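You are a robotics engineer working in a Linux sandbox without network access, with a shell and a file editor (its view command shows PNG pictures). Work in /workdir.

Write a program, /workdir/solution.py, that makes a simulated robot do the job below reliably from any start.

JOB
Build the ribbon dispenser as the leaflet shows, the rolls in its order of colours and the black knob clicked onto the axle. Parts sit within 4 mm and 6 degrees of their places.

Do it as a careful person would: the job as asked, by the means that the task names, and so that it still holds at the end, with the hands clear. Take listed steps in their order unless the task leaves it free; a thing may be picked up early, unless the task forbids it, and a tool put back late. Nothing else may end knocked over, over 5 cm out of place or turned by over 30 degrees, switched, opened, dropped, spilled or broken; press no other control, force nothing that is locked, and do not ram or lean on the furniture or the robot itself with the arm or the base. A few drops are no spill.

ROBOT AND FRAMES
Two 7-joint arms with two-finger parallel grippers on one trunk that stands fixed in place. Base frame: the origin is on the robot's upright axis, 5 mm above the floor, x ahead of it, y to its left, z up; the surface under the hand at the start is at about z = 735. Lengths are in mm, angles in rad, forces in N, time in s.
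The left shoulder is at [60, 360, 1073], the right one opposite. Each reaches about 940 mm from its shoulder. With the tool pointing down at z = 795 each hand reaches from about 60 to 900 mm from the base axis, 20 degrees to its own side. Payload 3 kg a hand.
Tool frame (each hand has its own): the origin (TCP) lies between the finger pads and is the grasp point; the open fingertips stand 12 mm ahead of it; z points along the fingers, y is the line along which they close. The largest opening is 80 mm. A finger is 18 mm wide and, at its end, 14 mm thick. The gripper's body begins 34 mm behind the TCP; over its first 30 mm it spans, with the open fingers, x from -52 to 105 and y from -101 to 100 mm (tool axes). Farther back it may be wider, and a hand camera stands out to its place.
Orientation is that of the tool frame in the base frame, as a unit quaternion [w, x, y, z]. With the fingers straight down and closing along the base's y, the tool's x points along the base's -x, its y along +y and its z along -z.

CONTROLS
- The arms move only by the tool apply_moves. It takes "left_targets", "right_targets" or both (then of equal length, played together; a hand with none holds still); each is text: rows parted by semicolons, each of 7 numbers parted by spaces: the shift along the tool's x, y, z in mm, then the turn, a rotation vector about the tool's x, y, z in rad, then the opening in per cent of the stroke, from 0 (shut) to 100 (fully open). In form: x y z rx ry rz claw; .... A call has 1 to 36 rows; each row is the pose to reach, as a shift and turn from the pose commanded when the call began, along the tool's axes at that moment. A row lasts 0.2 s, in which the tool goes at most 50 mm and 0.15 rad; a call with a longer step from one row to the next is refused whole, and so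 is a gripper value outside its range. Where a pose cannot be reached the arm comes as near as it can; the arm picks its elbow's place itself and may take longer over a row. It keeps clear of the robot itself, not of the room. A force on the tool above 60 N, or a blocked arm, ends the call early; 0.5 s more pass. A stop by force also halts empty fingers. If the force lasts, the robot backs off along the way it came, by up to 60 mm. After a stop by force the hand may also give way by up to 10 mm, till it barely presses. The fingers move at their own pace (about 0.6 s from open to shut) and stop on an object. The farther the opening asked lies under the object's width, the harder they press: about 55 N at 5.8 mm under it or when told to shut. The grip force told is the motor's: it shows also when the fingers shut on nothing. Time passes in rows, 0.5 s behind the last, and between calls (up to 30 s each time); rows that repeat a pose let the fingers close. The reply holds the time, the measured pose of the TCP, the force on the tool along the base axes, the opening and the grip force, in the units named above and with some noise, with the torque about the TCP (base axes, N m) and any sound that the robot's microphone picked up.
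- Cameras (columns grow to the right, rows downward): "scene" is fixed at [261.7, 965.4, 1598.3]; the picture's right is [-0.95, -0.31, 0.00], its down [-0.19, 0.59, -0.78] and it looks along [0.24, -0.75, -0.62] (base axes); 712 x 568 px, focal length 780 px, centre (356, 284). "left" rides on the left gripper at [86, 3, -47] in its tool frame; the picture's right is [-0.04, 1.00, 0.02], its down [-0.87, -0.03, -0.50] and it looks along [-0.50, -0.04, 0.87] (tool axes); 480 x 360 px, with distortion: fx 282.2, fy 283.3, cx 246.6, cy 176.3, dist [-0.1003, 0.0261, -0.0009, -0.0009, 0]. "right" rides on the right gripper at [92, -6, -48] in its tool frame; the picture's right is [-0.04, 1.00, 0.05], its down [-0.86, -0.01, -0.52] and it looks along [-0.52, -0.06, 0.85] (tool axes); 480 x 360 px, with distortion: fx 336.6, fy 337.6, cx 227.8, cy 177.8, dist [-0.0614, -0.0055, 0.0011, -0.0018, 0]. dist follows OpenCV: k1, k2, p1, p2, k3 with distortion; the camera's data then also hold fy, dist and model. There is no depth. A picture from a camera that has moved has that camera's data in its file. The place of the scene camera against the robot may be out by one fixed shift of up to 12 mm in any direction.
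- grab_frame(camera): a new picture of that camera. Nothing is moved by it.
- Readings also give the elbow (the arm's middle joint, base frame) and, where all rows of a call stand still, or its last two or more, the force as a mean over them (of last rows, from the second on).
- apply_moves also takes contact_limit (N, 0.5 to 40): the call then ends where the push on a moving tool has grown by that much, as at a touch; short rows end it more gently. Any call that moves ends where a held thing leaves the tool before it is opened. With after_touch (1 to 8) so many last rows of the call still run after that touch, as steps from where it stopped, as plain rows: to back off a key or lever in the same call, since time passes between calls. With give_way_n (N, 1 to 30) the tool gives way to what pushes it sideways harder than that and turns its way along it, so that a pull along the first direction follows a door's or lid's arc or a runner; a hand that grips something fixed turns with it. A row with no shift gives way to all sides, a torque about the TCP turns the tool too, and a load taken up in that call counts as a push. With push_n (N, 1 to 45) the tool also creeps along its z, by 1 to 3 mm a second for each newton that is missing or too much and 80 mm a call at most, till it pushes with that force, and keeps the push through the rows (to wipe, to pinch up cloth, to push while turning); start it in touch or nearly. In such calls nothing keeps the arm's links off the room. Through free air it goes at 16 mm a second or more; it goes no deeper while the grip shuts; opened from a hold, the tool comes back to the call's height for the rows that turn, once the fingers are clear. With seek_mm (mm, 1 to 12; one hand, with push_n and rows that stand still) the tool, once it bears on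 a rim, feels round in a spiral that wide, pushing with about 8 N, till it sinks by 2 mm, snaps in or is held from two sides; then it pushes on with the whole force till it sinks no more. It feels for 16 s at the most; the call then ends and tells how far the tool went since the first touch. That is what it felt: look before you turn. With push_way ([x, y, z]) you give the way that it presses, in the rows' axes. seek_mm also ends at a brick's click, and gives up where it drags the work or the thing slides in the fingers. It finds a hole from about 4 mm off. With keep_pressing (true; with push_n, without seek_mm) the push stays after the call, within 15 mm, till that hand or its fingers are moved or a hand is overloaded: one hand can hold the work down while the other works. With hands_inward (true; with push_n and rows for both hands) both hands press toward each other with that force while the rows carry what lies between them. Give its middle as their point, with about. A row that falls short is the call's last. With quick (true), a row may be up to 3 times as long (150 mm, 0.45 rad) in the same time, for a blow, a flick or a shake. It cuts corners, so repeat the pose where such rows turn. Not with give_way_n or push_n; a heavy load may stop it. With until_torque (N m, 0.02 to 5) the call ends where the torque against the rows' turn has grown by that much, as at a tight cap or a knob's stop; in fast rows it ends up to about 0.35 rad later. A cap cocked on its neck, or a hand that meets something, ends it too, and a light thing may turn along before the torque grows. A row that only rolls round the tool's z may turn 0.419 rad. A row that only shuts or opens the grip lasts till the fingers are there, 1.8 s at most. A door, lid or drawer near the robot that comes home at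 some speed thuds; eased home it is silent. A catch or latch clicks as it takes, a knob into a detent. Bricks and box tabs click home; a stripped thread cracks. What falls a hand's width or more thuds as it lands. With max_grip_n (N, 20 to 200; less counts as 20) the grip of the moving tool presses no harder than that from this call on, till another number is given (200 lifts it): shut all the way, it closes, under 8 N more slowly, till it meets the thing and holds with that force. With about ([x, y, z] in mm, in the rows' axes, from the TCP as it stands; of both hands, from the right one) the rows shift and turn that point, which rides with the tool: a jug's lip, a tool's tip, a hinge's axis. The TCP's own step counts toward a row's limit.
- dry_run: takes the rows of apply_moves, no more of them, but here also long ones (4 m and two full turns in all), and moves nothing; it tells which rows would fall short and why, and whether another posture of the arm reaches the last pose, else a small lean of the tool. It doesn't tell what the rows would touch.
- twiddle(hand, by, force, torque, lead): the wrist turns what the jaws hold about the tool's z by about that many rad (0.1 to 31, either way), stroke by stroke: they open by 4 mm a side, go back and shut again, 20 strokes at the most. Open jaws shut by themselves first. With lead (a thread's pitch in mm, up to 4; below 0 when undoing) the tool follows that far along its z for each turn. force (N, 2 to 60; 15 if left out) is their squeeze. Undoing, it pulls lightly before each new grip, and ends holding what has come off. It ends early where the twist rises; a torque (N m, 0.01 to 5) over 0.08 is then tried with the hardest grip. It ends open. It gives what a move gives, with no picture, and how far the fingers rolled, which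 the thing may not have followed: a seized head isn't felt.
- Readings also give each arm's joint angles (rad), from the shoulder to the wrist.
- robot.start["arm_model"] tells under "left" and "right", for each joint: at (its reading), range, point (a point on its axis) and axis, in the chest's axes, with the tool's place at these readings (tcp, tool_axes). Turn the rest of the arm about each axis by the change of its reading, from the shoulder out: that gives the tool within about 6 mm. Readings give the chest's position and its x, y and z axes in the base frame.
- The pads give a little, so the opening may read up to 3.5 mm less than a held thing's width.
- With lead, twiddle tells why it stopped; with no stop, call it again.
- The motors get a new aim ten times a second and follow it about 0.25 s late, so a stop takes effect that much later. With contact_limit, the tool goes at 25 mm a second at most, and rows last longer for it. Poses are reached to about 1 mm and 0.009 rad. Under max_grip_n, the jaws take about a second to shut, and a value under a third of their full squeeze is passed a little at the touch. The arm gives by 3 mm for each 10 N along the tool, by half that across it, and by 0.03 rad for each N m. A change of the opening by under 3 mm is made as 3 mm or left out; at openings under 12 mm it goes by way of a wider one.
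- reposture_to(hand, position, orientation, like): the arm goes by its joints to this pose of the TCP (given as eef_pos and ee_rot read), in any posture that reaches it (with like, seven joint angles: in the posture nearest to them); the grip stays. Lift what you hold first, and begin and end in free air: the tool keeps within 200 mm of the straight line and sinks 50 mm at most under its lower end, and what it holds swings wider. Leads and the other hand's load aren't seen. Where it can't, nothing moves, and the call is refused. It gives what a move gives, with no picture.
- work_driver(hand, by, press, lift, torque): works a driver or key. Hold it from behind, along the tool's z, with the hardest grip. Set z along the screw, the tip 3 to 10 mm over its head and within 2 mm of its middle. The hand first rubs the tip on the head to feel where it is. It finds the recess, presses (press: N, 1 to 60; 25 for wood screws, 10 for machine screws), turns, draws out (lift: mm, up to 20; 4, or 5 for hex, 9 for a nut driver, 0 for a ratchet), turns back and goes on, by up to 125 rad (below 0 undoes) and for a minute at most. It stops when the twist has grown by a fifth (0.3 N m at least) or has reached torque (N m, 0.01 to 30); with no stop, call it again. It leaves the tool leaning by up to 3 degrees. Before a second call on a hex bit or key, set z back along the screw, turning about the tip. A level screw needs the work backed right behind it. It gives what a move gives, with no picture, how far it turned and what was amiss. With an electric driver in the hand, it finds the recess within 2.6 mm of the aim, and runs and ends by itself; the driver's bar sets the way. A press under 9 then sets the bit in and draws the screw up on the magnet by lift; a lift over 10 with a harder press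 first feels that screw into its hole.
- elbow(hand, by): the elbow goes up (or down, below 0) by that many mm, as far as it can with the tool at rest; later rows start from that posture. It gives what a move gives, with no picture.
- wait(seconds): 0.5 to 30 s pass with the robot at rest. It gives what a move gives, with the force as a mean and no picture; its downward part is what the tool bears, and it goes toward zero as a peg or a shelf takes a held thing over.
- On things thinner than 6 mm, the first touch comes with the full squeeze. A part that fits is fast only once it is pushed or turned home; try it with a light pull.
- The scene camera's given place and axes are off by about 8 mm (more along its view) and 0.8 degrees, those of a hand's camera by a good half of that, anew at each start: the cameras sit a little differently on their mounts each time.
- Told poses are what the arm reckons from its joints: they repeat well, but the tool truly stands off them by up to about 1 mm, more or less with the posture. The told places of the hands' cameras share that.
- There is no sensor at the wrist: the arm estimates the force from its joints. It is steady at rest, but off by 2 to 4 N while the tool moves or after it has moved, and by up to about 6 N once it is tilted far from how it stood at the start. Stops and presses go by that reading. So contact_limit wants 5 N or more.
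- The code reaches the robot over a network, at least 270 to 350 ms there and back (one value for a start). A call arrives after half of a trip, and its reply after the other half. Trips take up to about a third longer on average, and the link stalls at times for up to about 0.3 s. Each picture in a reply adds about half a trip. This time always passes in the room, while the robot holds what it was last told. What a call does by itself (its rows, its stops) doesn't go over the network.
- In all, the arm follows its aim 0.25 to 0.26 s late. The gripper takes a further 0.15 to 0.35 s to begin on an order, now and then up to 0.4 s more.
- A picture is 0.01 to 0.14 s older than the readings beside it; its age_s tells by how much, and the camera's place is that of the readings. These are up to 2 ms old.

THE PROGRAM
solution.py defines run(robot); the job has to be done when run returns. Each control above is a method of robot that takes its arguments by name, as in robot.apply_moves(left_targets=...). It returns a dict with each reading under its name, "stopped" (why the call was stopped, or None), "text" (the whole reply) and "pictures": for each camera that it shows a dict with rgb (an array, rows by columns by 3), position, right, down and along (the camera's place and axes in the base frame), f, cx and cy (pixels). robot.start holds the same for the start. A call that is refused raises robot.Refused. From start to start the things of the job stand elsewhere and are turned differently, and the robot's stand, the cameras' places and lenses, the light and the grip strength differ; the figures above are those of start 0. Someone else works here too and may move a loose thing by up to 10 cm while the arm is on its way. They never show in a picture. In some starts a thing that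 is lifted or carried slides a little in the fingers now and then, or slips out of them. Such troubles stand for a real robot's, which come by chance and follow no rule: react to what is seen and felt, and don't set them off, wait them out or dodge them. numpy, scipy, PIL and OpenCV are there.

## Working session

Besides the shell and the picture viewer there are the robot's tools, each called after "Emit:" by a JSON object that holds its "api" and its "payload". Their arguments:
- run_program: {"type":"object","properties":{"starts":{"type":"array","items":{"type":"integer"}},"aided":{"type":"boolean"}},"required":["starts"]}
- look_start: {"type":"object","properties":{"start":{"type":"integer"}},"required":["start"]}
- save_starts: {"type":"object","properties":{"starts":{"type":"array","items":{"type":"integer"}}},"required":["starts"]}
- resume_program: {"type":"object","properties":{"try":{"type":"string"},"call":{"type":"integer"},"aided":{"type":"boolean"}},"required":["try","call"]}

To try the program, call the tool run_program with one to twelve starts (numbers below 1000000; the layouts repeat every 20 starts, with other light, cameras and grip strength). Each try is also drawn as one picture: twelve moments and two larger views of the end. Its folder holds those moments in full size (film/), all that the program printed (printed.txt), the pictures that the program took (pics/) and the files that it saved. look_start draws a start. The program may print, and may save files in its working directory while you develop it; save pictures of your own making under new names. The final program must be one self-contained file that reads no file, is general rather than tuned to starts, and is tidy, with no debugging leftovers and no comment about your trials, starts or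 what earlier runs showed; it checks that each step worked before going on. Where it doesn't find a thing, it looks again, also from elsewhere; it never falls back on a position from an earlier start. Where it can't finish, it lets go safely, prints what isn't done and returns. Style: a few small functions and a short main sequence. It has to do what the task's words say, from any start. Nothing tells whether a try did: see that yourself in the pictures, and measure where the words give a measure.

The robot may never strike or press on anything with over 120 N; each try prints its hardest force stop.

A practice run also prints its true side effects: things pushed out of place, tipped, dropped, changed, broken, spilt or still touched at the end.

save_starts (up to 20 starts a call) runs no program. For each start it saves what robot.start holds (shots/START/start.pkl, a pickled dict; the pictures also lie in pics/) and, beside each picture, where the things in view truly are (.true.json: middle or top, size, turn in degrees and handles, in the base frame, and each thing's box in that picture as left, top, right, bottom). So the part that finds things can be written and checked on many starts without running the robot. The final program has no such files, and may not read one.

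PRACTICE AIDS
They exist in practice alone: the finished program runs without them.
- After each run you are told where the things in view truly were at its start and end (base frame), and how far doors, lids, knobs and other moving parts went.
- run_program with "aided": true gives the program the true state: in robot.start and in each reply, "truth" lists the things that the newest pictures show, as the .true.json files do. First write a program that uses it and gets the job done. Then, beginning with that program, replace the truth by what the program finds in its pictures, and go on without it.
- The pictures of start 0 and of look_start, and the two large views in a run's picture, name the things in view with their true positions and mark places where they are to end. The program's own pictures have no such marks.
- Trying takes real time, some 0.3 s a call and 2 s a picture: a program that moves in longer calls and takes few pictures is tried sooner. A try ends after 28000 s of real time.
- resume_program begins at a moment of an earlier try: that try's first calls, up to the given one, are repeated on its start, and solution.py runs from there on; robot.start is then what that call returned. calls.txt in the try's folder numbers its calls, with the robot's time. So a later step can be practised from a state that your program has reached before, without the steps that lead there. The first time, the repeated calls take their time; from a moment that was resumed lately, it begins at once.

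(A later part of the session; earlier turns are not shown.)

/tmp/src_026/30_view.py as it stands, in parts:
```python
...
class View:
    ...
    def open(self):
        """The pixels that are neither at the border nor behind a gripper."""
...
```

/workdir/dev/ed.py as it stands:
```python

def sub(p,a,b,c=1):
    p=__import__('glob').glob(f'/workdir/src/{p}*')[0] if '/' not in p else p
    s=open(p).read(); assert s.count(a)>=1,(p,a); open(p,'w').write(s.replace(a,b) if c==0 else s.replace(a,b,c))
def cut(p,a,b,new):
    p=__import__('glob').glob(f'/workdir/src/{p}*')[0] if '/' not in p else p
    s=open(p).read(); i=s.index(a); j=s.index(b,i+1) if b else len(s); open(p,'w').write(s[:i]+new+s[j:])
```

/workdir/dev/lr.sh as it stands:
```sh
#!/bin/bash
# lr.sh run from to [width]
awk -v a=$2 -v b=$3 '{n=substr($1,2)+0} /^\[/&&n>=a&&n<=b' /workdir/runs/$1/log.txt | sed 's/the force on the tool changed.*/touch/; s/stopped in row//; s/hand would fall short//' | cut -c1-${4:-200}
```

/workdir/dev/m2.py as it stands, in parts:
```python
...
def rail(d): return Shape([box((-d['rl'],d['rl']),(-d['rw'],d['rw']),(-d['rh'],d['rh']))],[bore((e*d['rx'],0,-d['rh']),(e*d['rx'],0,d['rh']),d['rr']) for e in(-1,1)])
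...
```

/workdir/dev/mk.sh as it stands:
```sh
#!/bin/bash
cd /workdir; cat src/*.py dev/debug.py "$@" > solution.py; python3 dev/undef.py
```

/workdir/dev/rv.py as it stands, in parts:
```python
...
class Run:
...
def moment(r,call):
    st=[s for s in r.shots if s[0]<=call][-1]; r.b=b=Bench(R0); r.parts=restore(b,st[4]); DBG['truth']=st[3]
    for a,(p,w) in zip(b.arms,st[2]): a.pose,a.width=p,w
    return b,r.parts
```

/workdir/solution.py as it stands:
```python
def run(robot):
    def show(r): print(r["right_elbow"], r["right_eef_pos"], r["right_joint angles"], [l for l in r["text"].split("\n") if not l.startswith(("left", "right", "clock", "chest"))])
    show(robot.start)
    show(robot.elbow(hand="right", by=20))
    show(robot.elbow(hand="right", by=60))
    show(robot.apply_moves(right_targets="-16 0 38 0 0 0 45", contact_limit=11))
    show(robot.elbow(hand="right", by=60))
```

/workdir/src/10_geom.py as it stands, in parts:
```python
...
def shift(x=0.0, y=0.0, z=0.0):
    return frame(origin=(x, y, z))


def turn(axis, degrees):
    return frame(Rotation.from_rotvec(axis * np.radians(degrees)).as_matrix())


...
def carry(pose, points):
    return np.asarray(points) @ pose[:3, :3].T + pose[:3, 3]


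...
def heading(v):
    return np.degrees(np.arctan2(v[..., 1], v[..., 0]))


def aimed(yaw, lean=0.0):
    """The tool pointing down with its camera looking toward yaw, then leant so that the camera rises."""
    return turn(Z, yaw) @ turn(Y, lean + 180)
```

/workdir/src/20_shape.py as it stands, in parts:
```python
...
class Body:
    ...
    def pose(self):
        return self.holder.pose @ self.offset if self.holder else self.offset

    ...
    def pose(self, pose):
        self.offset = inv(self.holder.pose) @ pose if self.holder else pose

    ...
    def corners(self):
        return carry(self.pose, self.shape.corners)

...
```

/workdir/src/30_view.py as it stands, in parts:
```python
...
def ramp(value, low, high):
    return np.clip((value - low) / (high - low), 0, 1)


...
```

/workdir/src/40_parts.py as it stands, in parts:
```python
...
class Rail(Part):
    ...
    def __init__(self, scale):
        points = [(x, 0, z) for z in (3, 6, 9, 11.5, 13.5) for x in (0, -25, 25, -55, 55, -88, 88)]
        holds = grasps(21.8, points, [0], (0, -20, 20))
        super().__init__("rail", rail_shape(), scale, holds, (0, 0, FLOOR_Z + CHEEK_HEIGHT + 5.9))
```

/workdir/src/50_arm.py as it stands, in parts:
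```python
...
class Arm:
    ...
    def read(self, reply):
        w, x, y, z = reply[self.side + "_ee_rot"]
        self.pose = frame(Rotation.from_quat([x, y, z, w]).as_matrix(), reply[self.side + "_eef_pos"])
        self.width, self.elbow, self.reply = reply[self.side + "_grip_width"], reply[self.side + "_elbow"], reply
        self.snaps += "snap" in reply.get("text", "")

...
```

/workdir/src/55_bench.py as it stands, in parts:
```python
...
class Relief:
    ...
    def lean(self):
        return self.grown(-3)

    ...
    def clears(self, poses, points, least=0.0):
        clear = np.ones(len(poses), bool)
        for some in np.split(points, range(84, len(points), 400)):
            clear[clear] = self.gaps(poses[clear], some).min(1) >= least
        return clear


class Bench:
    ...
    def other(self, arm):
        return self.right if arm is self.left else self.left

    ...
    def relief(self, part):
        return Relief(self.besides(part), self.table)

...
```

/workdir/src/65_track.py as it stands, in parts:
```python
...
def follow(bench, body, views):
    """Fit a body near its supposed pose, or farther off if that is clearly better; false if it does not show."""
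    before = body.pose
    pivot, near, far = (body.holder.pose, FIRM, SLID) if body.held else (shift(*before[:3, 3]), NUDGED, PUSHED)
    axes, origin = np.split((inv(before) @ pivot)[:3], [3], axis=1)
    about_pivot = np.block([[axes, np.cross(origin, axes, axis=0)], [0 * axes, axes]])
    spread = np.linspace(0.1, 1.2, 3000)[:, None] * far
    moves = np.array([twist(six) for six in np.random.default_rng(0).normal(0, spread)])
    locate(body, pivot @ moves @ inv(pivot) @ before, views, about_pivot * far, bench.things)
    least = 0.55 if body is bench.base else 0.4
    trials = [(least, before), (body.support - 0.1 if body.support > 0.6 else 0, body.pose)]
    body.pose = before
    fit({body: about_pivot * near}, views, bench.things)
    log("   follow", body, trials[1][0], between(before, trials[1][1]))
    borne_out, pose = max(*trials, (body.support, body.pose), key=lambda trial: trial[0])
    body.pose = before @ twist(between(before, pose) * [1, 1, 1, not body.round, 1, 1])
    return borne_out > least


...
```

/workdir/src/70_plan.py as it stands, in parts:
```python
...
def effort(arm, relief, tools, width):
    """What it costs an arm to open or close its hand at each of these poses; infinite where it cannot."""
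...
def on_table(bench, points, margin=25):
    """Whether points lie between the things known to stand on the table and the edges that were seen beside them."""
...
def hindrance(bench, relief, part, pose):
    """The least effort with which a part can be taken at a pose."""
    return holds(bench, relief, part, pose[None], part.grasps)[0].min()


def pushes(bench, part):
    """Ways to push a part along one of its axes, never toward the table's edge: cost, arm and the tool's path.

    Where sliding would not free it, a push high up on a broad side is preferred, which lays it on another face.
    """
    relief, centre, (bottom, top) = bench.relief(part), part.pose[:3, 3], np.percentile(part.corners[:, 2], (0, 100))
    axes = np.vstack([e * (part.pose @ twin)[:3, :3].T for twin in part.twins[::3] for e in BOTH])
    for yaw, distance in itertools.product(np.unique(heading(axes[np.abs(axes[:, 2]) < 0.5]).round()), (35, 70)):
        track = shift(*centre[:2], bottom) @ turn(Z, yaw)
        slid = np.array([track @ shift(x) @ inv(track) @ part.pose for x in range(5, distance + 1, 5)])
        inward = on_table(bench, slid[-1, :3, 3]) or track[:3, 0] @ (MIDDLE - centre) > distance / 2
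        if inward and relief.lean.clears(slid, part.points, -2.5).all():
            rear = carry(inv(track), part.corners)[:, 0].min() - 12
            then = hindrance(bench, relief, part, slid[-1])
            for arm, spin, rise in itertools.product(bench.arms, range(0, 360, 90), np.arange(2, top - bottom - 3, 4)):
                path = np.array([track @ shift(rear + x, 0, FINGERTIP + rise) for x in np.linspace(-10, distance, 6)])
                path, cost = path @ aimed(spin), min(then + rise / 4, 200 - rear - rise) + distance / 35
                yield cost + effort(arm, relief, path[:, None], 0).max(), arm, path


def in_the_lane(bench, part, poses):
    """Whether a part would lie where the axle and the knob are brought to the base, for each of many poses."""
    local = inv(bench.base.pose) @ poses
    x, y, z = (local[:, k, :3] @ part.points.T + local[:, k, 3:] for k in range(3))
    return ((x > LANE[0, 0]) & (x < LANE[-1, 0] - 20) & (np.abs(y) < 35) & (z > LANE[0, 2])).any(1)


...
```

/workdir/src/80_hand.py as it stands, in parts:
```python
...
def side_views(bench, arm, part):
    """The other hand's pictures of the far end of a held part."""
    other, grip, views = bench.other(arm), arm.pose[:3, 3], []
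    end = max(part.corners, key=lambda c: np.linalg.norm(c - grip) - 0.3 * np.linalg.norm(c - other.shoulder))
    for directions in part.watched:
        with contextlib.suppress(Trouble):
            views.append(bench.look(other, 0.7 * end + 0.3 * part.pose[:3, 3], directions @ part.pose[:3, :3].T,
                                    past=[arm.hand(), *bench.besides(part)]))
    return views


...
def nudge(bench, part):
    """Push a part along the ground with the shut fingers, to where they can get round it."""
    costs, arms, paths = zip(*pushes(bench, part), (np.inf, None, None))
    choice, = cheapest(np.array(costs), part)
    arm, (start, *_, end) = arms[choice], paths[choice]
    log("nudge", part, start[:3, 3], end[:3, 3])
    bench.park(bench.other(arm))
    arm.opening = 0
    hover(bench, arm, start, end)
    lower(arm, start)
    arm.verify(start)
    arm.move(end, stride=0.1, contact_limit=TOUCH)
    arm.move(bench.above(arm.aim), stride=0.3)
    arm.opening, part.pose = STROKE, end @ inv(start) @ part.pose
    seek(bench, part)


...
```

View /workdir/runs/036_start122/f714_find_rail.jpg

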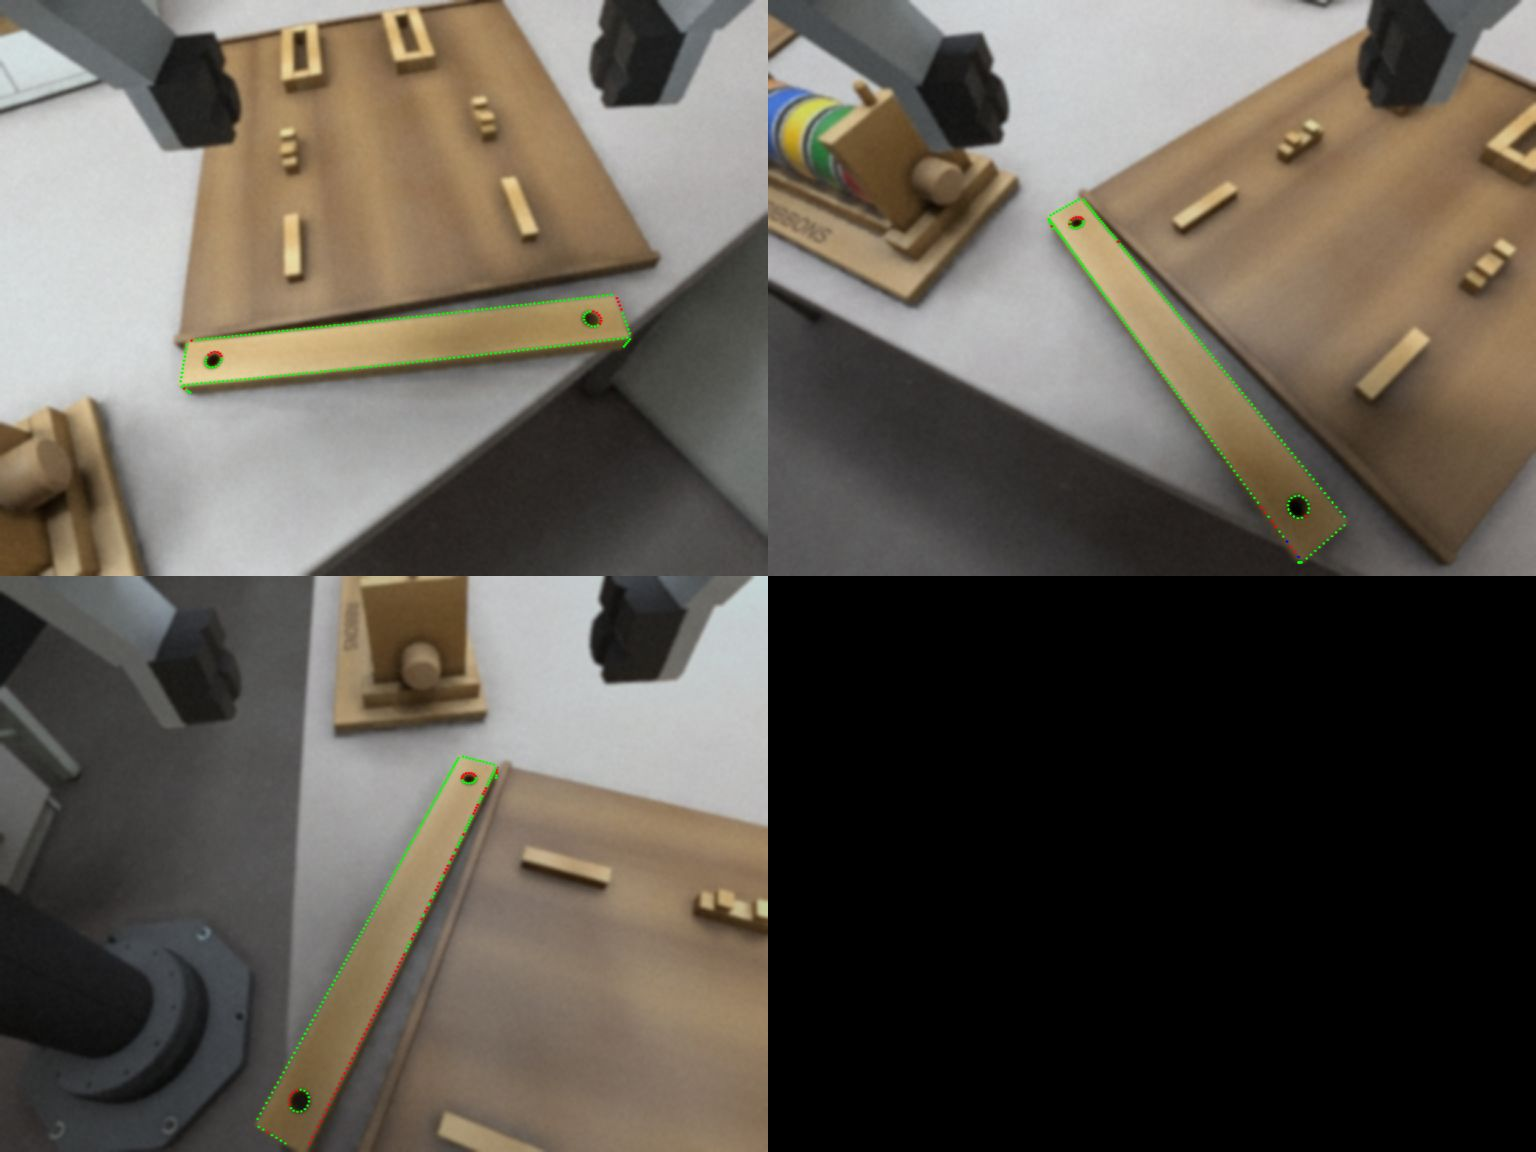

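```bash
cd /workdir; python3 - <<'EOF'
exec(open('/workdir/dev/ed.py').read())
sub('70','''    for yaw, distance in itertools.product(np.unique(heading(axes[np.abs(axes[:, 2]) < 0.5]).round()), (35, 70)):
''','''    for yaw, distance in itertools.product(np.unique(heading(axes[np.abs(axes[:, 2]) < 0.5]).round()), (35, 70, 115)):
''')
sub('70','np.linspace(-10, distance, 6)','np.linspace(-10, distance, 9)')
sub('80','''    other, grip, views = bench.other(arm), arm.pose[:3, 3], []
    end = max(part.corners, key=lambda c: np.linalg.norm(c - grip) - 0.3 * np.linalg.norm(c - other.shoulder))
''','''    other, grip, views = bench.other(arm), arm.pose[:3, 3], []
    end = max(part.corners, key=lambda c: np.linalg.norm(c - grip) - 1.2 * np.linalg.norm((c - other.shoulder)[:2]))
''')
sub('80',"The other hand's pictures of the far end of a held part.","The other hand's pictures of a free end of a held part.")
sub('65','''    least = 0.55 if body is bench.base else 0.4
    trials = [(least, before), (body.support - 0.1 if body.support > 0.6 else 0, body.pose)]
''','''    least = 0.55 if body is bench.base else 0.4
    doubt = 0.1 + 0.15 * body.held * ramp(gap(pivot, body.pose @ inv(before) @ pivot)[0], 10, 25)
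    trials = [(least, before), (body.support - doubt if body.support > 0.6 else 0, body.pose)]
''')
EOF
dev/mk.sh; cat dev/common.py | head -12; cat > /tmp/n.py <<'EOF'
exec(open('/workdir/dev/rv.py').read())
import time
for name,call in (('036_start122',763),('036_start122',833)):
  r=Run(name)
  for c in ((742,812) if call==763 else ()):
    b,parts=moment(r,c); rail=parts[-1]; print(rail.pose[:3,3])
    t=time.time(); ps=sorted(pushes(b,rail),key=lambda p:p[0]); print(time.time()-t)
    for cst,a,p in ps[:3]: print(round(cst,1),a.side,p[0,:3,3].round(),p[-1,:3,3].round())
    rel=b.relief(rail); ax=rail.pose[:3,0]*np.sign(rail.pose[1,0])
    print([(d,round(hindrance(b,rel,rail,shift(*(d*ax))@rail.pose),1)) for d in range(0,150,15)])
EOF
python3 /tmp/n.py
```

```text
2048 lines
import glob,pickle,time,sys,os
os.environ['OMP_NUM_THREADS']='1'; os.environ['OPENBLAS_NUM_THREADS']='1'
for f in sorted(glob.glob('/workdir/src/*.py')): exec(compile(open(f).read(),f,'exec'))
cv2.setNumThreads(1)
np.set_printoptions(precision=2,suppress=True,linewidth=200)
def load(path):
    sh,tr=pickle.load(open(path+'/shots.pkl','rb'))
    cams={'left':Camera(None),'right':Camera(None)}; vs=[]
    for tag,side,pic,hs in sh:
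        if side=='right': hs=hs[::-1]
        v=View(pic,cams[side],[Body(hand_shape(round(w),3),p) for p,w in hs]); v.tag,v.side,v.rgb=tag,side,pic['rgb']; vs.append(v)
    return vs,tr,cams
[ 583.88 -150.56  755.16]
0.8521897792816162
17.9 right [ 529. -254.  764.] [ 587. -144.  764.]
17.9 right [ 529. -254.  764.] [ 587. -144.  764.]
18.9 right [ 529. -254.  768.] [ 587. -144.  768.]
[(0, np.float64(inf)), (15, np.float64(inf)), (30, np.float64(16.6)), (45, np.float64(inf)), (60, np.float64(15.2)), (75, np.float64(inf)), (90, np.float64(13.8)), (105, np.float64(inf)), (120, np.float64(inf)), (135, np.float64(13.8))]
[ 600.63 -117.84  755.05]
0.8692581653594971
303.3 right [ 546. -221.  767.] [ 567. -182.  767.]
303.3 right [ 546. -221.  767.] [ 567. -182.  767.]
304.3 right [ 546. -221.  767.] [ 583. -151.  767.]
[(0, np.float64(inf)), (15, np.float64(inf)), (30, np.float64(inf)), (45, np.float64(inf)), (60, np.float64(inf)), (75, np.float64(13.1)), (90, np.float64(inf)), (105, np.float64(inf)), (120, np.float64(inf)), (135, np.float64(inf))]
```

```bash
cd /workdir; python3 - <<'EOF'
exec(open('/workdir/dev/ed.py').read())
cut('70','def pushes(bench, part):','def in_the_lane','''def tracks(bench, relief, part, yaws):
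    """Clear ways for a part to slide, never toward the table's edge: start, length and the hindrance at the end."""
    centre = part.pose[:3, 3]
    for yaw, length in itertools.product(yaws, (35, 70)):
        track = shift(*centre[:2], part.corners[:, 2].min()) @ turn(Z, yaw)
        slid = np.array([track @ shift(x) @ inv(track) @ part.pose for x in range(5, length + 1, 5)])
        inward = on_table(bench, slid[-1, :3, 3]) or track[:3, 0] @ (MIDDLE - centre) > length / 2
        if inward and relief.lean.clears(slid, part.points, -2.5).all():
            yield track, length, max(hindrance(bench, relief, part, pose) for pose in slid[-2:])


def strokes(bench, relief, part):
    """How a fingertip can shift a part: cost, start and length. It pushes along an axis or drags a flat top.

    Where sliding would not free the part, a push high up on a broad side is preferred, which lays it on another face.
    """
    height = np.ptp(part.corners[:, 2])
    axes = np.vstack([e * (part.pose @ twin)[:3, :3].T for twin in part.twins[::3] for e in BOTH])
    for track, length, then in tracks(bench, relief, part, np.unique(heading(axes[np.abs(axes[:, 2]) < 0.5]).round())):
        rear = carry(inv(track), part.corners)[:, 0].min() - 22
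        for rise in np.arange(2, height - 3, 4):
            yield min(then + rise / 4, 200 - rear - rise), track @ shift(rear, 0, rise), length + 10
    if not part.round and height < 14:
        for track, length, then in tracks(bench, relief, part, range(0, 360, 30)):
            yield then + 4, track @ shift(z=height - 2.2), length


def pushes(bench, part):
    """Ways to shift a part with the shut fingers: cost, arm and the tool's path."""
    relief = bench.relief(part)
    for cost, start, length in strokes(bench, relief, part):
        for arm, spin in itertools.product(bench.arms, range(0, 360, 90)):
            path = np.array([start @ shift(x, 0, FINGERTIP) @ aimed(spin) for x in np.linspace(0, length, 6)])
            yield cost + length / 35 + effort(arm, relief, path[:, None], 0).max(), arm, path


''')
sub('80','Push a part along the ground with the shut fingers','Shift a part along the ground with the shut fingers')
EOF
python3 /tmp/n.py | cut -c1-120; cat dev/res.py
```

```text
[ 583.88 -150.56  755.16]
2.4307515621185303
18.5 left [ 584. -151.  771.] [ 566. -120.  771.]
18.5 right [ 584. -151.  771.] [ 566. -120.  771.]
19.5 left [ 584. -151.  771.] [ 584. -116.  771.]
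[(0, np.float64(inf)), (15, np.float64(inf)), (30, np.float64(16.6)), (45, np.float64(inf)), (60, np.float64(15.2)), (75
[ 600.63 -117.84  755.05]
2.2644081115722656
313.6 right [ 546. -221.  767.] [ 567. -182.  767.]
313.6 right [ 546. -221.  767.] [ 567. -182.  767.]
314.6 right [ 546. -221.  767.] [ 583. -151.  767.]
[(0, np.float64(inf)), (15, np.float64(inf)), (30, np.float64(inf)), (45, np.float64(inf)), (60, np.float64(inf)), (75, 
# res.py rundir call : build a solution that restores the state at that checkpoint
import sys,pickle,base64,os
ck=pickle.load(open(f'/workdir/runs/{sys.argv[1]}/ck.pkl','rb'))[0]; st=ck[int(sys.argv[2])]
open('/tmp/res_tail.py','w').write(f'''
import base64
_ST = pickle.loads(base64.b64decode({base64.b64encode(pickle.dumps(st))!r}))
survey = lambda bench: restore(bench, _ST)
DBG["calls"] = {sys.argv[2]}
_run = run
def run(robot):
    robot.start["pictures"] = {{s: dict(right=X, down=Y, along=Z, position=X) for s in ("left", "right")}}
    _run(robot)
''')
os.system('/workdir/dev/mk.sh '+' '.join(sys.argv[3:4])+' /tmp/res_tail.py')
```

```bash
cd /workdir; python3 - <<'EOF'
exec(open('/workdir/dev/ed.py').read())
sub('40','for x in (0, -25, 25, -55, 55, -88, 88)]','for x in sorted(range(-90, 91, 15), key=abs)]')
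EOF
sed -i 's/round(hindrance(b,rel,rail,shift(\*(d\*ax))@rail.pose),1)/float(round(hindrance(b,rel,rail,shift(*(d*ax))@rail.pose),1))/' /tmp/n.py; python3 /tmp/n.py | cut -c1-150; python3 dev/res.py 036_start122 704
```

```text
[ 583.88 -150.56  755.16]
4.430967807769775
27.2 left [ 584. -151.  771.] [ 566. -120.  771.]
27.2 right [ 584. -151.  771.] [ 566. -120.  771.]
27.9 left [ 584. -151.  771.] [ 584. -116.  771.]
[(0, inf), (15, inf), (30, inf), (45, inf), (60, inf), (75, inf), (90, inf), (105, inf), (120, inf), (135, inf)]
[ 600.63 -117.84  755.05]
4.070222854614258
46.0 right [ 546. -221.  763.] [ 567. -182.  763.]
46.0 right [ 546. -221.  763.] [ 567. -182.  763.]
47.0 right [ 546. -221.  767.] [ 567. -182.  767.]
[(0, inf), (15, 44.6), (30, 43.2), (45, 23.6), (60, 22.2), (75, 21.5), (90, 22.2), (105, 23.6), (120, 25.0), (135, 26.4)]
2073 lines
```

Emit:
{"api": "resume_program", "payload": {"try": "036_start122", "call": 704, "aided": true}}

```text
start 122: the program ran to its end; ended at 1445 s after 5 calls; force stops 0; side effects: none; picture: runs/038_start122/film.png
truly, at the start (base frame, mm): ribbon dispenser base middle [712.0, 165.0, 763.0], turned 166.0 degrees; ribbon roll middle [738.0, 462.0, 781.0], turned 10.0 degrees; ribbon roll middle [750.0, 413.0, 781.0], turned -151.0 degrees; ribbon roll middle [637.0, 413.0, 781.0], turned 10.0 degrees; ribbon roll middle [648.0, 364.0, 781.0], turned 16.0 degrees; ribbon roll middle [625.0, 461.0, 781.0], turned -170.0 degrees; ribbon roll middle [761.0, 365.0, 781.0], turned -103.0 degrees; wooden cheek middle [813.0, -214.0, 795.0], turned 66.0 degrees; wooden cheek middle [782.0, -284.0, 795.0], turned 66.0 degrees; steel axle middle [699.0, -220.0, 767.0], turned 156.0 degrees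; wooden rail middle [584.0, -151.0, 755.0], turned 62.0 degrees; black end knob middle [806.0, -173.0, 763.0], turned -153.0 degrees; parts board middle [691.0, 412.0, 761.0], turned -77.0 degrees; parts board middle [719.0, -225.0, 759.0], turned -114.0 degrees
truly, at the end (base frame, mm): ribbon dispenser base middle [595.0, 82.0, 763.0], turned -90.0 degrees; ribbon roll middle [602.0, 144.0, 784.0], turned 0.0 degrees; ribbon roll middle [602.0, 120.0, 784.0], turned 0.0 degrees; ribbon roll middle [603.0, 93.0, 784.0], turned -180.0 degrees; ribbon roll middle [603.0, 69.0, 784.0], turned -180.0 degrees; ribbon roll middle [603.0, 44.0, 784.0], turned 0.0 degrees; ribbon roll middle [603.0, 19.0, 784.0], turned 0.0 degrees; wooden cheek middle [602.0, 164.0, 798.0], turned 90.0 degrees; wooden cheek middle [603.0, 0.0, 798.0], turned 90.0 degrees; steel axle middle [603.0, 80.0, 783.0], turned -180.0 degrees; wooden rail middle [584.0, -151.0, 755.0], turned 62.0 degrees; black end knob middle [603.0, 178.0, 783.0], turned -180.0 degrees; parts board middle [690.0, 412.0, 761.0], turned -77.0 degrees
CRASH                   ~~~~~^^^^^^^
  File "solution.py", line 2035, in state
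    parts = bench.parts
            ^^^^^^^^^^^
AttributeError: 'Bench' object has no attribute 'parts'. Did you mean: 'arms'?
```

```bash
cd /workdir; dev/lr.sh $(ls runs | tail -1) 700 1000 190 | grep -vE "follow |   at |dry:"
```

```text
[709 1444s] CRASH Traceback (most recent call last):
[709 1444s] cpu 2.98
```

```bash
cd /workdir && cat dev/res.py && cat dev/mk.sh dev/final.sh dev/lr.sh dev/tr.sh && wc -l src/*.py
```

```text
# res.py rundir call : build a solution that restores the state at that checkpoint
import sys,pickle,base64,os
ck=pickle.load(open(f'/workdir/runs/{sys.argv[1]}/ck.pkl','rb'))[0]; st=ck[int(sys.argv[2])]
open('/tmp/res_tail.py','w').write(f'''
import base64
_ST = pickle.loads(base64.b64decode({base64.b64encode(pickle.dumps(st))!r}))
survey = lambda bench: restore(bench, _ST)
DBG["calls"] = {sys.argv[2]}
_run = run
def run(robot):
    robot.start["pictures"] = {{s: dict(right=X, down=Y, along=Z, position=X) for s in ("left", "right")}}
    _run(robot)
''')
os.system('/workdir/dev/mk.sh '+' '.join(sys.argv[3:4])+' /tmp/res_tail.py')
#!/bin/bash
cd /workdir; cat src/*.py dev/debug.py "$@" > solution.py; python3 dev/undef.py
#!/bin/bash
cd /workdir; cat src/*.py | grep -vE '^\s*(log|checkpoint)\(' | python3 -c "import sys; print(sys.stdin.read().rstrip())" > solution.py; python3 dev/undef.py; wc -l solution.py; awk 'length>120{print FILENAME": "FNR": "length": "$0}' solution.py
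#!/bin/bash
# lr.sh run from to [width]
awk -v a=$2 -v b=$3 '{n=substr($1,2)+0} /^\[/&&n>=a&&n<=b' /workdir/runs/$1/log.txt | sed 's/the force on the tool changed.*/touch/; s/stopped in row//; s/hand would fall short//' | cut -c1-${4:-200}
#!/bin/bash
for d in /workdir/runs/$1_start*; do echo "== $(basename $d) $(grep -c '\] in ' $d/log.txt) feeds; snap $(grep 'heard: snap' $d/log.txt | sed 's/.*snap *//' | cut -c1-22| tr '\n' ' ') $(grep felt $d/log.txt | cut -d' ' -f3-)"; grep -E "TROUBLE|REFUSED|CRASH|leant|thud|nudge|left the tool|passed its" $d/log.txt | cut -c1-${2:-150}; done
   78 src/10_geom.py
  158 src/20_shape.py
  105 src/25_kit.py
  159 src/30_view.py
  173 src/35_fit.py
  143 src/40_parts.py
  153 src/50_arm.py
  169 src/55_bench.py
  163 src/60_survey.py
  109 src/65_track.py
  166 src/70_plan.py
  155 src/80_hand.py
  233 src/90_steps.py
 1964 total
```

```bash
cd /workdir && cat src/90_steps.py
```

```text
# ---------------------------------------------------------------- the leaflet's steps

AXLE_SHORT = 15.0
TRIES = 7
HARDEST_SQUEEZE = 52


def line_up(bench, part, arms, short=0):
    """Fetch a part and hold it just before its way in, measured against the base; returns the arm."""
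    for _ in range(3):
        path = [at_seat(bench, part, off) for off in np.linspace(part.lead, short, 2 + int(part.lead / 20))]
        arm, before = fetch(bench, part, path, arms), bench.base.pose
        arm.go(at_seat(bench, part, part.lead + 3) @ inv(part.offset), contact_limit=TOUCH)
        views = [bench.picture(arm)]
        if part.snug or support(bench.base, views, bench.things) < 0.5:
            views += side_views(bench, arm, part)
        there = follow(bench, bench.base, views)
        log("sight", bench.base, between(before, bench.base.pose))
        if not there or max(gap(before, bench.base.pose)) > 6:
            raise Trouble("the base is not where it was seen")
        if len(views) == 1 or grip_holds(bench, arm, part, views):
            return arm
    raise Trouble(f"the {part.name} keeps sliding in the fingers")


def steer(bench, arm, part, steps):
    """Take a held part gently through poses given against its seat, making up for the sag at its leading end."""
    tip = carry(part.offset, part.way_in * (part.shape.corners @ part.way_in).max())
    sag = (carry(arm.aim, tip) - carry(arm.pose, tip)) @ bench.base.pose[:3, :3] * (part.way_in == 0)
    seat = at_seat(bench, part, 0) @ shift(*sag)
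    arm.move(*[seat @ step @ inv(part.offset) for step in steps], stride=0.07, contact_limit=TOUCH)


def feed(bench, arm, part, steps):
    """Steer a part through the steps; where it bears on a rim, try again a little to each side."""
    for aside in part.asides:
        steer(bench, arm, part, [aside @ steps[0]])
        log("   at", between(at_seat(bench, part, 0), part.pose))
        steer(bench, arm, part, [aside @ step for step in steps])
        follow(bench, bench.base, [bench.picture(each) for each in bench.arms if gap(each.aim, each.home)[0] > 5])
        log("in", between(at_seat(bench, part, 0), part.pose), bench.base)
        if shortfall(bench, part) + steps[-1][:3, 3] @ part.way_in < part.caught:
            return
        arm.move(shift(*(bench.base.pose[:3, :3] @ part.way_in * -10)) @ arm.aim, stride=0.1)
    raise Trouble(f"the {part.name} did not go in")


def confirm(bench, part):
    inspect(bench, part)
    if not part.done:
        raise Trouble(f"the {part.name} is not home")


def set_out(bench, base):
    """Stand the base with its lettering toward the robot, where both hands can work on it."""
    site = building_site(bench)
    arm = fetch(bench, base, [site], bench.arms)
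    lower(arm, site @ inv(base.offset), 2)
    release(arm, base)
    seek(bench, base)
    if max(gap(site, base.pose)) > 12:
        raise Trouble("the base does not stand where it was put")
    base.done = True


def put_in(bench, part):
    """Lower a cheek into its slot, a roll into its pocket or the rail onto the pins."""
    arm = line_up(bench, part, bench.arms)
    feed(bench, arm, part, part.entry)
    release(arm, part)
    confirm(bench, part)


def make_way(bench, part):
    """Lay a part elsewhere because it is in the lane of the axle."""
    set_aside(bench, fetch(bench, part, [shift(z=40) @ part.pose], bench.arms), part)
    part.stays = (part.pose[:3, 3],)
    seek(bench, part)


def thread(bench, axle):
    """Push the axle through the cheeks and rolls while the left camera watches the base."""
    if not entered(bench, axle) or shortfall(bench, axle) > AXLE_SHORT + 4:
        arm, base = line_up(bench, axle, [bench.right], AXLE_SHORT), bench.base
        bench.look(bench.left, carry(base.pose, (-70, 0, 20)), [base.pose[:3, 0] - Z])
        for start, end in ((axle.lead, axle.lead - 25), (32, AXLE_SHORT)):
            feed(bench, arm, axle, [shift(start), shift(end)])
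        release(arm, axle)
    with backing(bench, bench.right, axle):
        follow(bench, bench.base, [bench.picture(arm) for arm in bench.arms])
    confirm(bench, axle)


@contextlib.contextmanager
def backing(bench, arm, part):
    """Push the axle or the knob lightly home with the tip of the shut fingers, and stay behind it meanwhile."""
    rear = turn(Z, heading(part.way_in)) @ shift((part.shape.corners @ part.way_in).min())
    stances = np.array([rear @ aimed(0, lean) @ shift(9, 0, -10) for lean in (-30, -25, -20)])
    path = np.array([at_seat(bench, part, short) for short in (shortfall(bench, part) + 12, -1)])
    costs = effort(arm, bench.relief(part), (path @ stances[:, None])[:, :, None], 0).max((1, 2))
    start, end = path @ stances[cheapest(costs + np.arange(len(stances)), part)]
    arm.opening = 0
    hover(bench, arm, start, end)
    arm.go(start, contact_limit=TOUCH)
    arm.move(end, stride=0.07, contact_limit=TOUCH)
    log("backed", costs)
    part.holder, part.offset = bench.base, part.seat
    yield
    arm.go(start, shift(z=50) @ start, stride=0.3)
    arm.opening = STROKE


def squeeze(bench, knob, snaps):
    """Move the hands toward each other along the axle, step by step, until the knob has snapped on."""
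    left, right = bench.arms
    way, starts = bench.base.pose[:3, 0], (left.aim, right.aim)

    def advance(distance):
        goal = shift(*(-distance * way)) @ starts[1]
        whole = left.send([shift(*(distance * way)) @ starts[0]] * 2, **right.rows([goal] * 2))
        right.read(left.reply)
        right.aim = goal if whole else right.pose
        log("   squeeze", distance, left.reply["left_wrist_force"], left.reply["right_wrist_force"], between(at_seat(bench, knob, 0), knob.pose), left.snaps)
        return whole and abs(left.reply["left_wrist_force"] @ way) < HARDEST_SQUEEZE

    for distance in np.arange(1.5, 26, 1.5):
        if left.snaps > snaps or not advance(distance):
            break
    knob.needs_snap = left.snaps == snaps
    advance(0)


def click_on(bench, knob):
    """Press the knob onto the axle's tip while the right hand holds against the axle's head."""
    axle, = [thing for thing in bench.things if isinstance(thing, Axle)]
    if knob.held or not entered(bench, knob):
        arm = line_up(bench, knob, [bench.left], 2)
        with backing(bench, bench.right, axle):
            snaps = arm.snaps
            feed(bench, arm, knob, knob.entry)
            squeeze(bench, knob, snaps)
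            release(arm, knob)
    elif knob.needs_snap:
        with backing(bench, bench.right, axle), backing(bench, bench.left, knob):
            squeeze(bench, knob, bench.left.snaps)
    confirm(bench, knob)


STEPS = {Base: set_out, Cheek: put_in, Roll: put_in, Axle: thread, Knob: click_on, Rail: put_in}


def recover(bench, part, thorough):
    """After a step has failed: get the hands clear and find out anew how things lie.

    A thorough recovery also puts the part down, looks over the whole table and rules out the last move.
    """
    for arm in bench.arms:
        withdraw(bench, arm)
    if part.held and (thorough or abs(part.holder.width - part.width) > 2.5):
        set_aside(bench, part.holder, part)
    find_again(bench, bench.base)
    if thorough:
        take_stock(bench)
        if part.move:
            part.move.arm.missed.append(part.move.end)
    if part is not bench.base:
        find_again(bench, part)
    if not part.holder and np.isinf(hindrance(bench, bench.relief(part), part, part.pose)):
        nudge(bench, part)


def next_step(bench, part, *later):
    """The step for the first of the missing parts, unless a later part has to make way for it."""
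    for other in later if isinstance(part, Axle) and not part.held else ():
        if not other.stays and in_the_lane(bench, other, other.pose[None]):
            return make_way, other
    return STEPS[type(part)], part


def build(bench, parts):
    """Do the first step that is not yet done, until all are; after one that failed, look first how things lie."""
    failures, failed = collections.Counter(), None
    while missing := [part for part in parts if not part.done]:
        step, part = next_step(bench, *missing)
        try:
            if failed:
                recover(bench, failed, thorough=failures[failed] % 2 == 0)
            else:
                bench.park(*bench.arms)
                checkpoint(bench)
                step(bench, part)
                bench.left.missed, bench.right.missed = [], []
            failed = None
        except (Trouble, bench.robot.Refused) as trouble:
            log("TROUBLE", trouble)
            failed = failed or part
            if isinstance(trouble, NoWay):
                bench.left.missed, bench.right.missed, failed.move = [], [], None
            failures[failed] += 1
            if failures[failed] == TRIES:
                raise
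            print(f"Trying again, as {trouble}.")


def stand_clear(bench):
    """Put down whatever the hands still hold and take them home."""
    for arm in bench.arms:
        with contextlib.suppress(Trouble, bench.robot.Refused):
            withdraw(bench, arm)
            if bench.load(arm):
                set_aside(bench, arm, bench.load(arm))
            bench.park(arm)


def persist(step, bench):
    for _ in range(2):
        with contextlib.suppress(Trouble, bench.robot.Refused):
            return step(bench)
        log("TROUBLE in survey")
    return step(bench)


def run(robot):
    bench, parts = Bench(robot), []
    try:
        parts = persist(survey, bench)
        build(bench, [bench.base, *parts])
        print("The ribbon dispenser is built.")
    except (Trouble, robot.Refused) as trouble:
        missing = ", ".join(part.name for part in parts if not part.done) or "all parts"
        print(f"Not finished, as {trouble}. Not in place: {missing}.")
    finally:
        stand_clear(bench)
```

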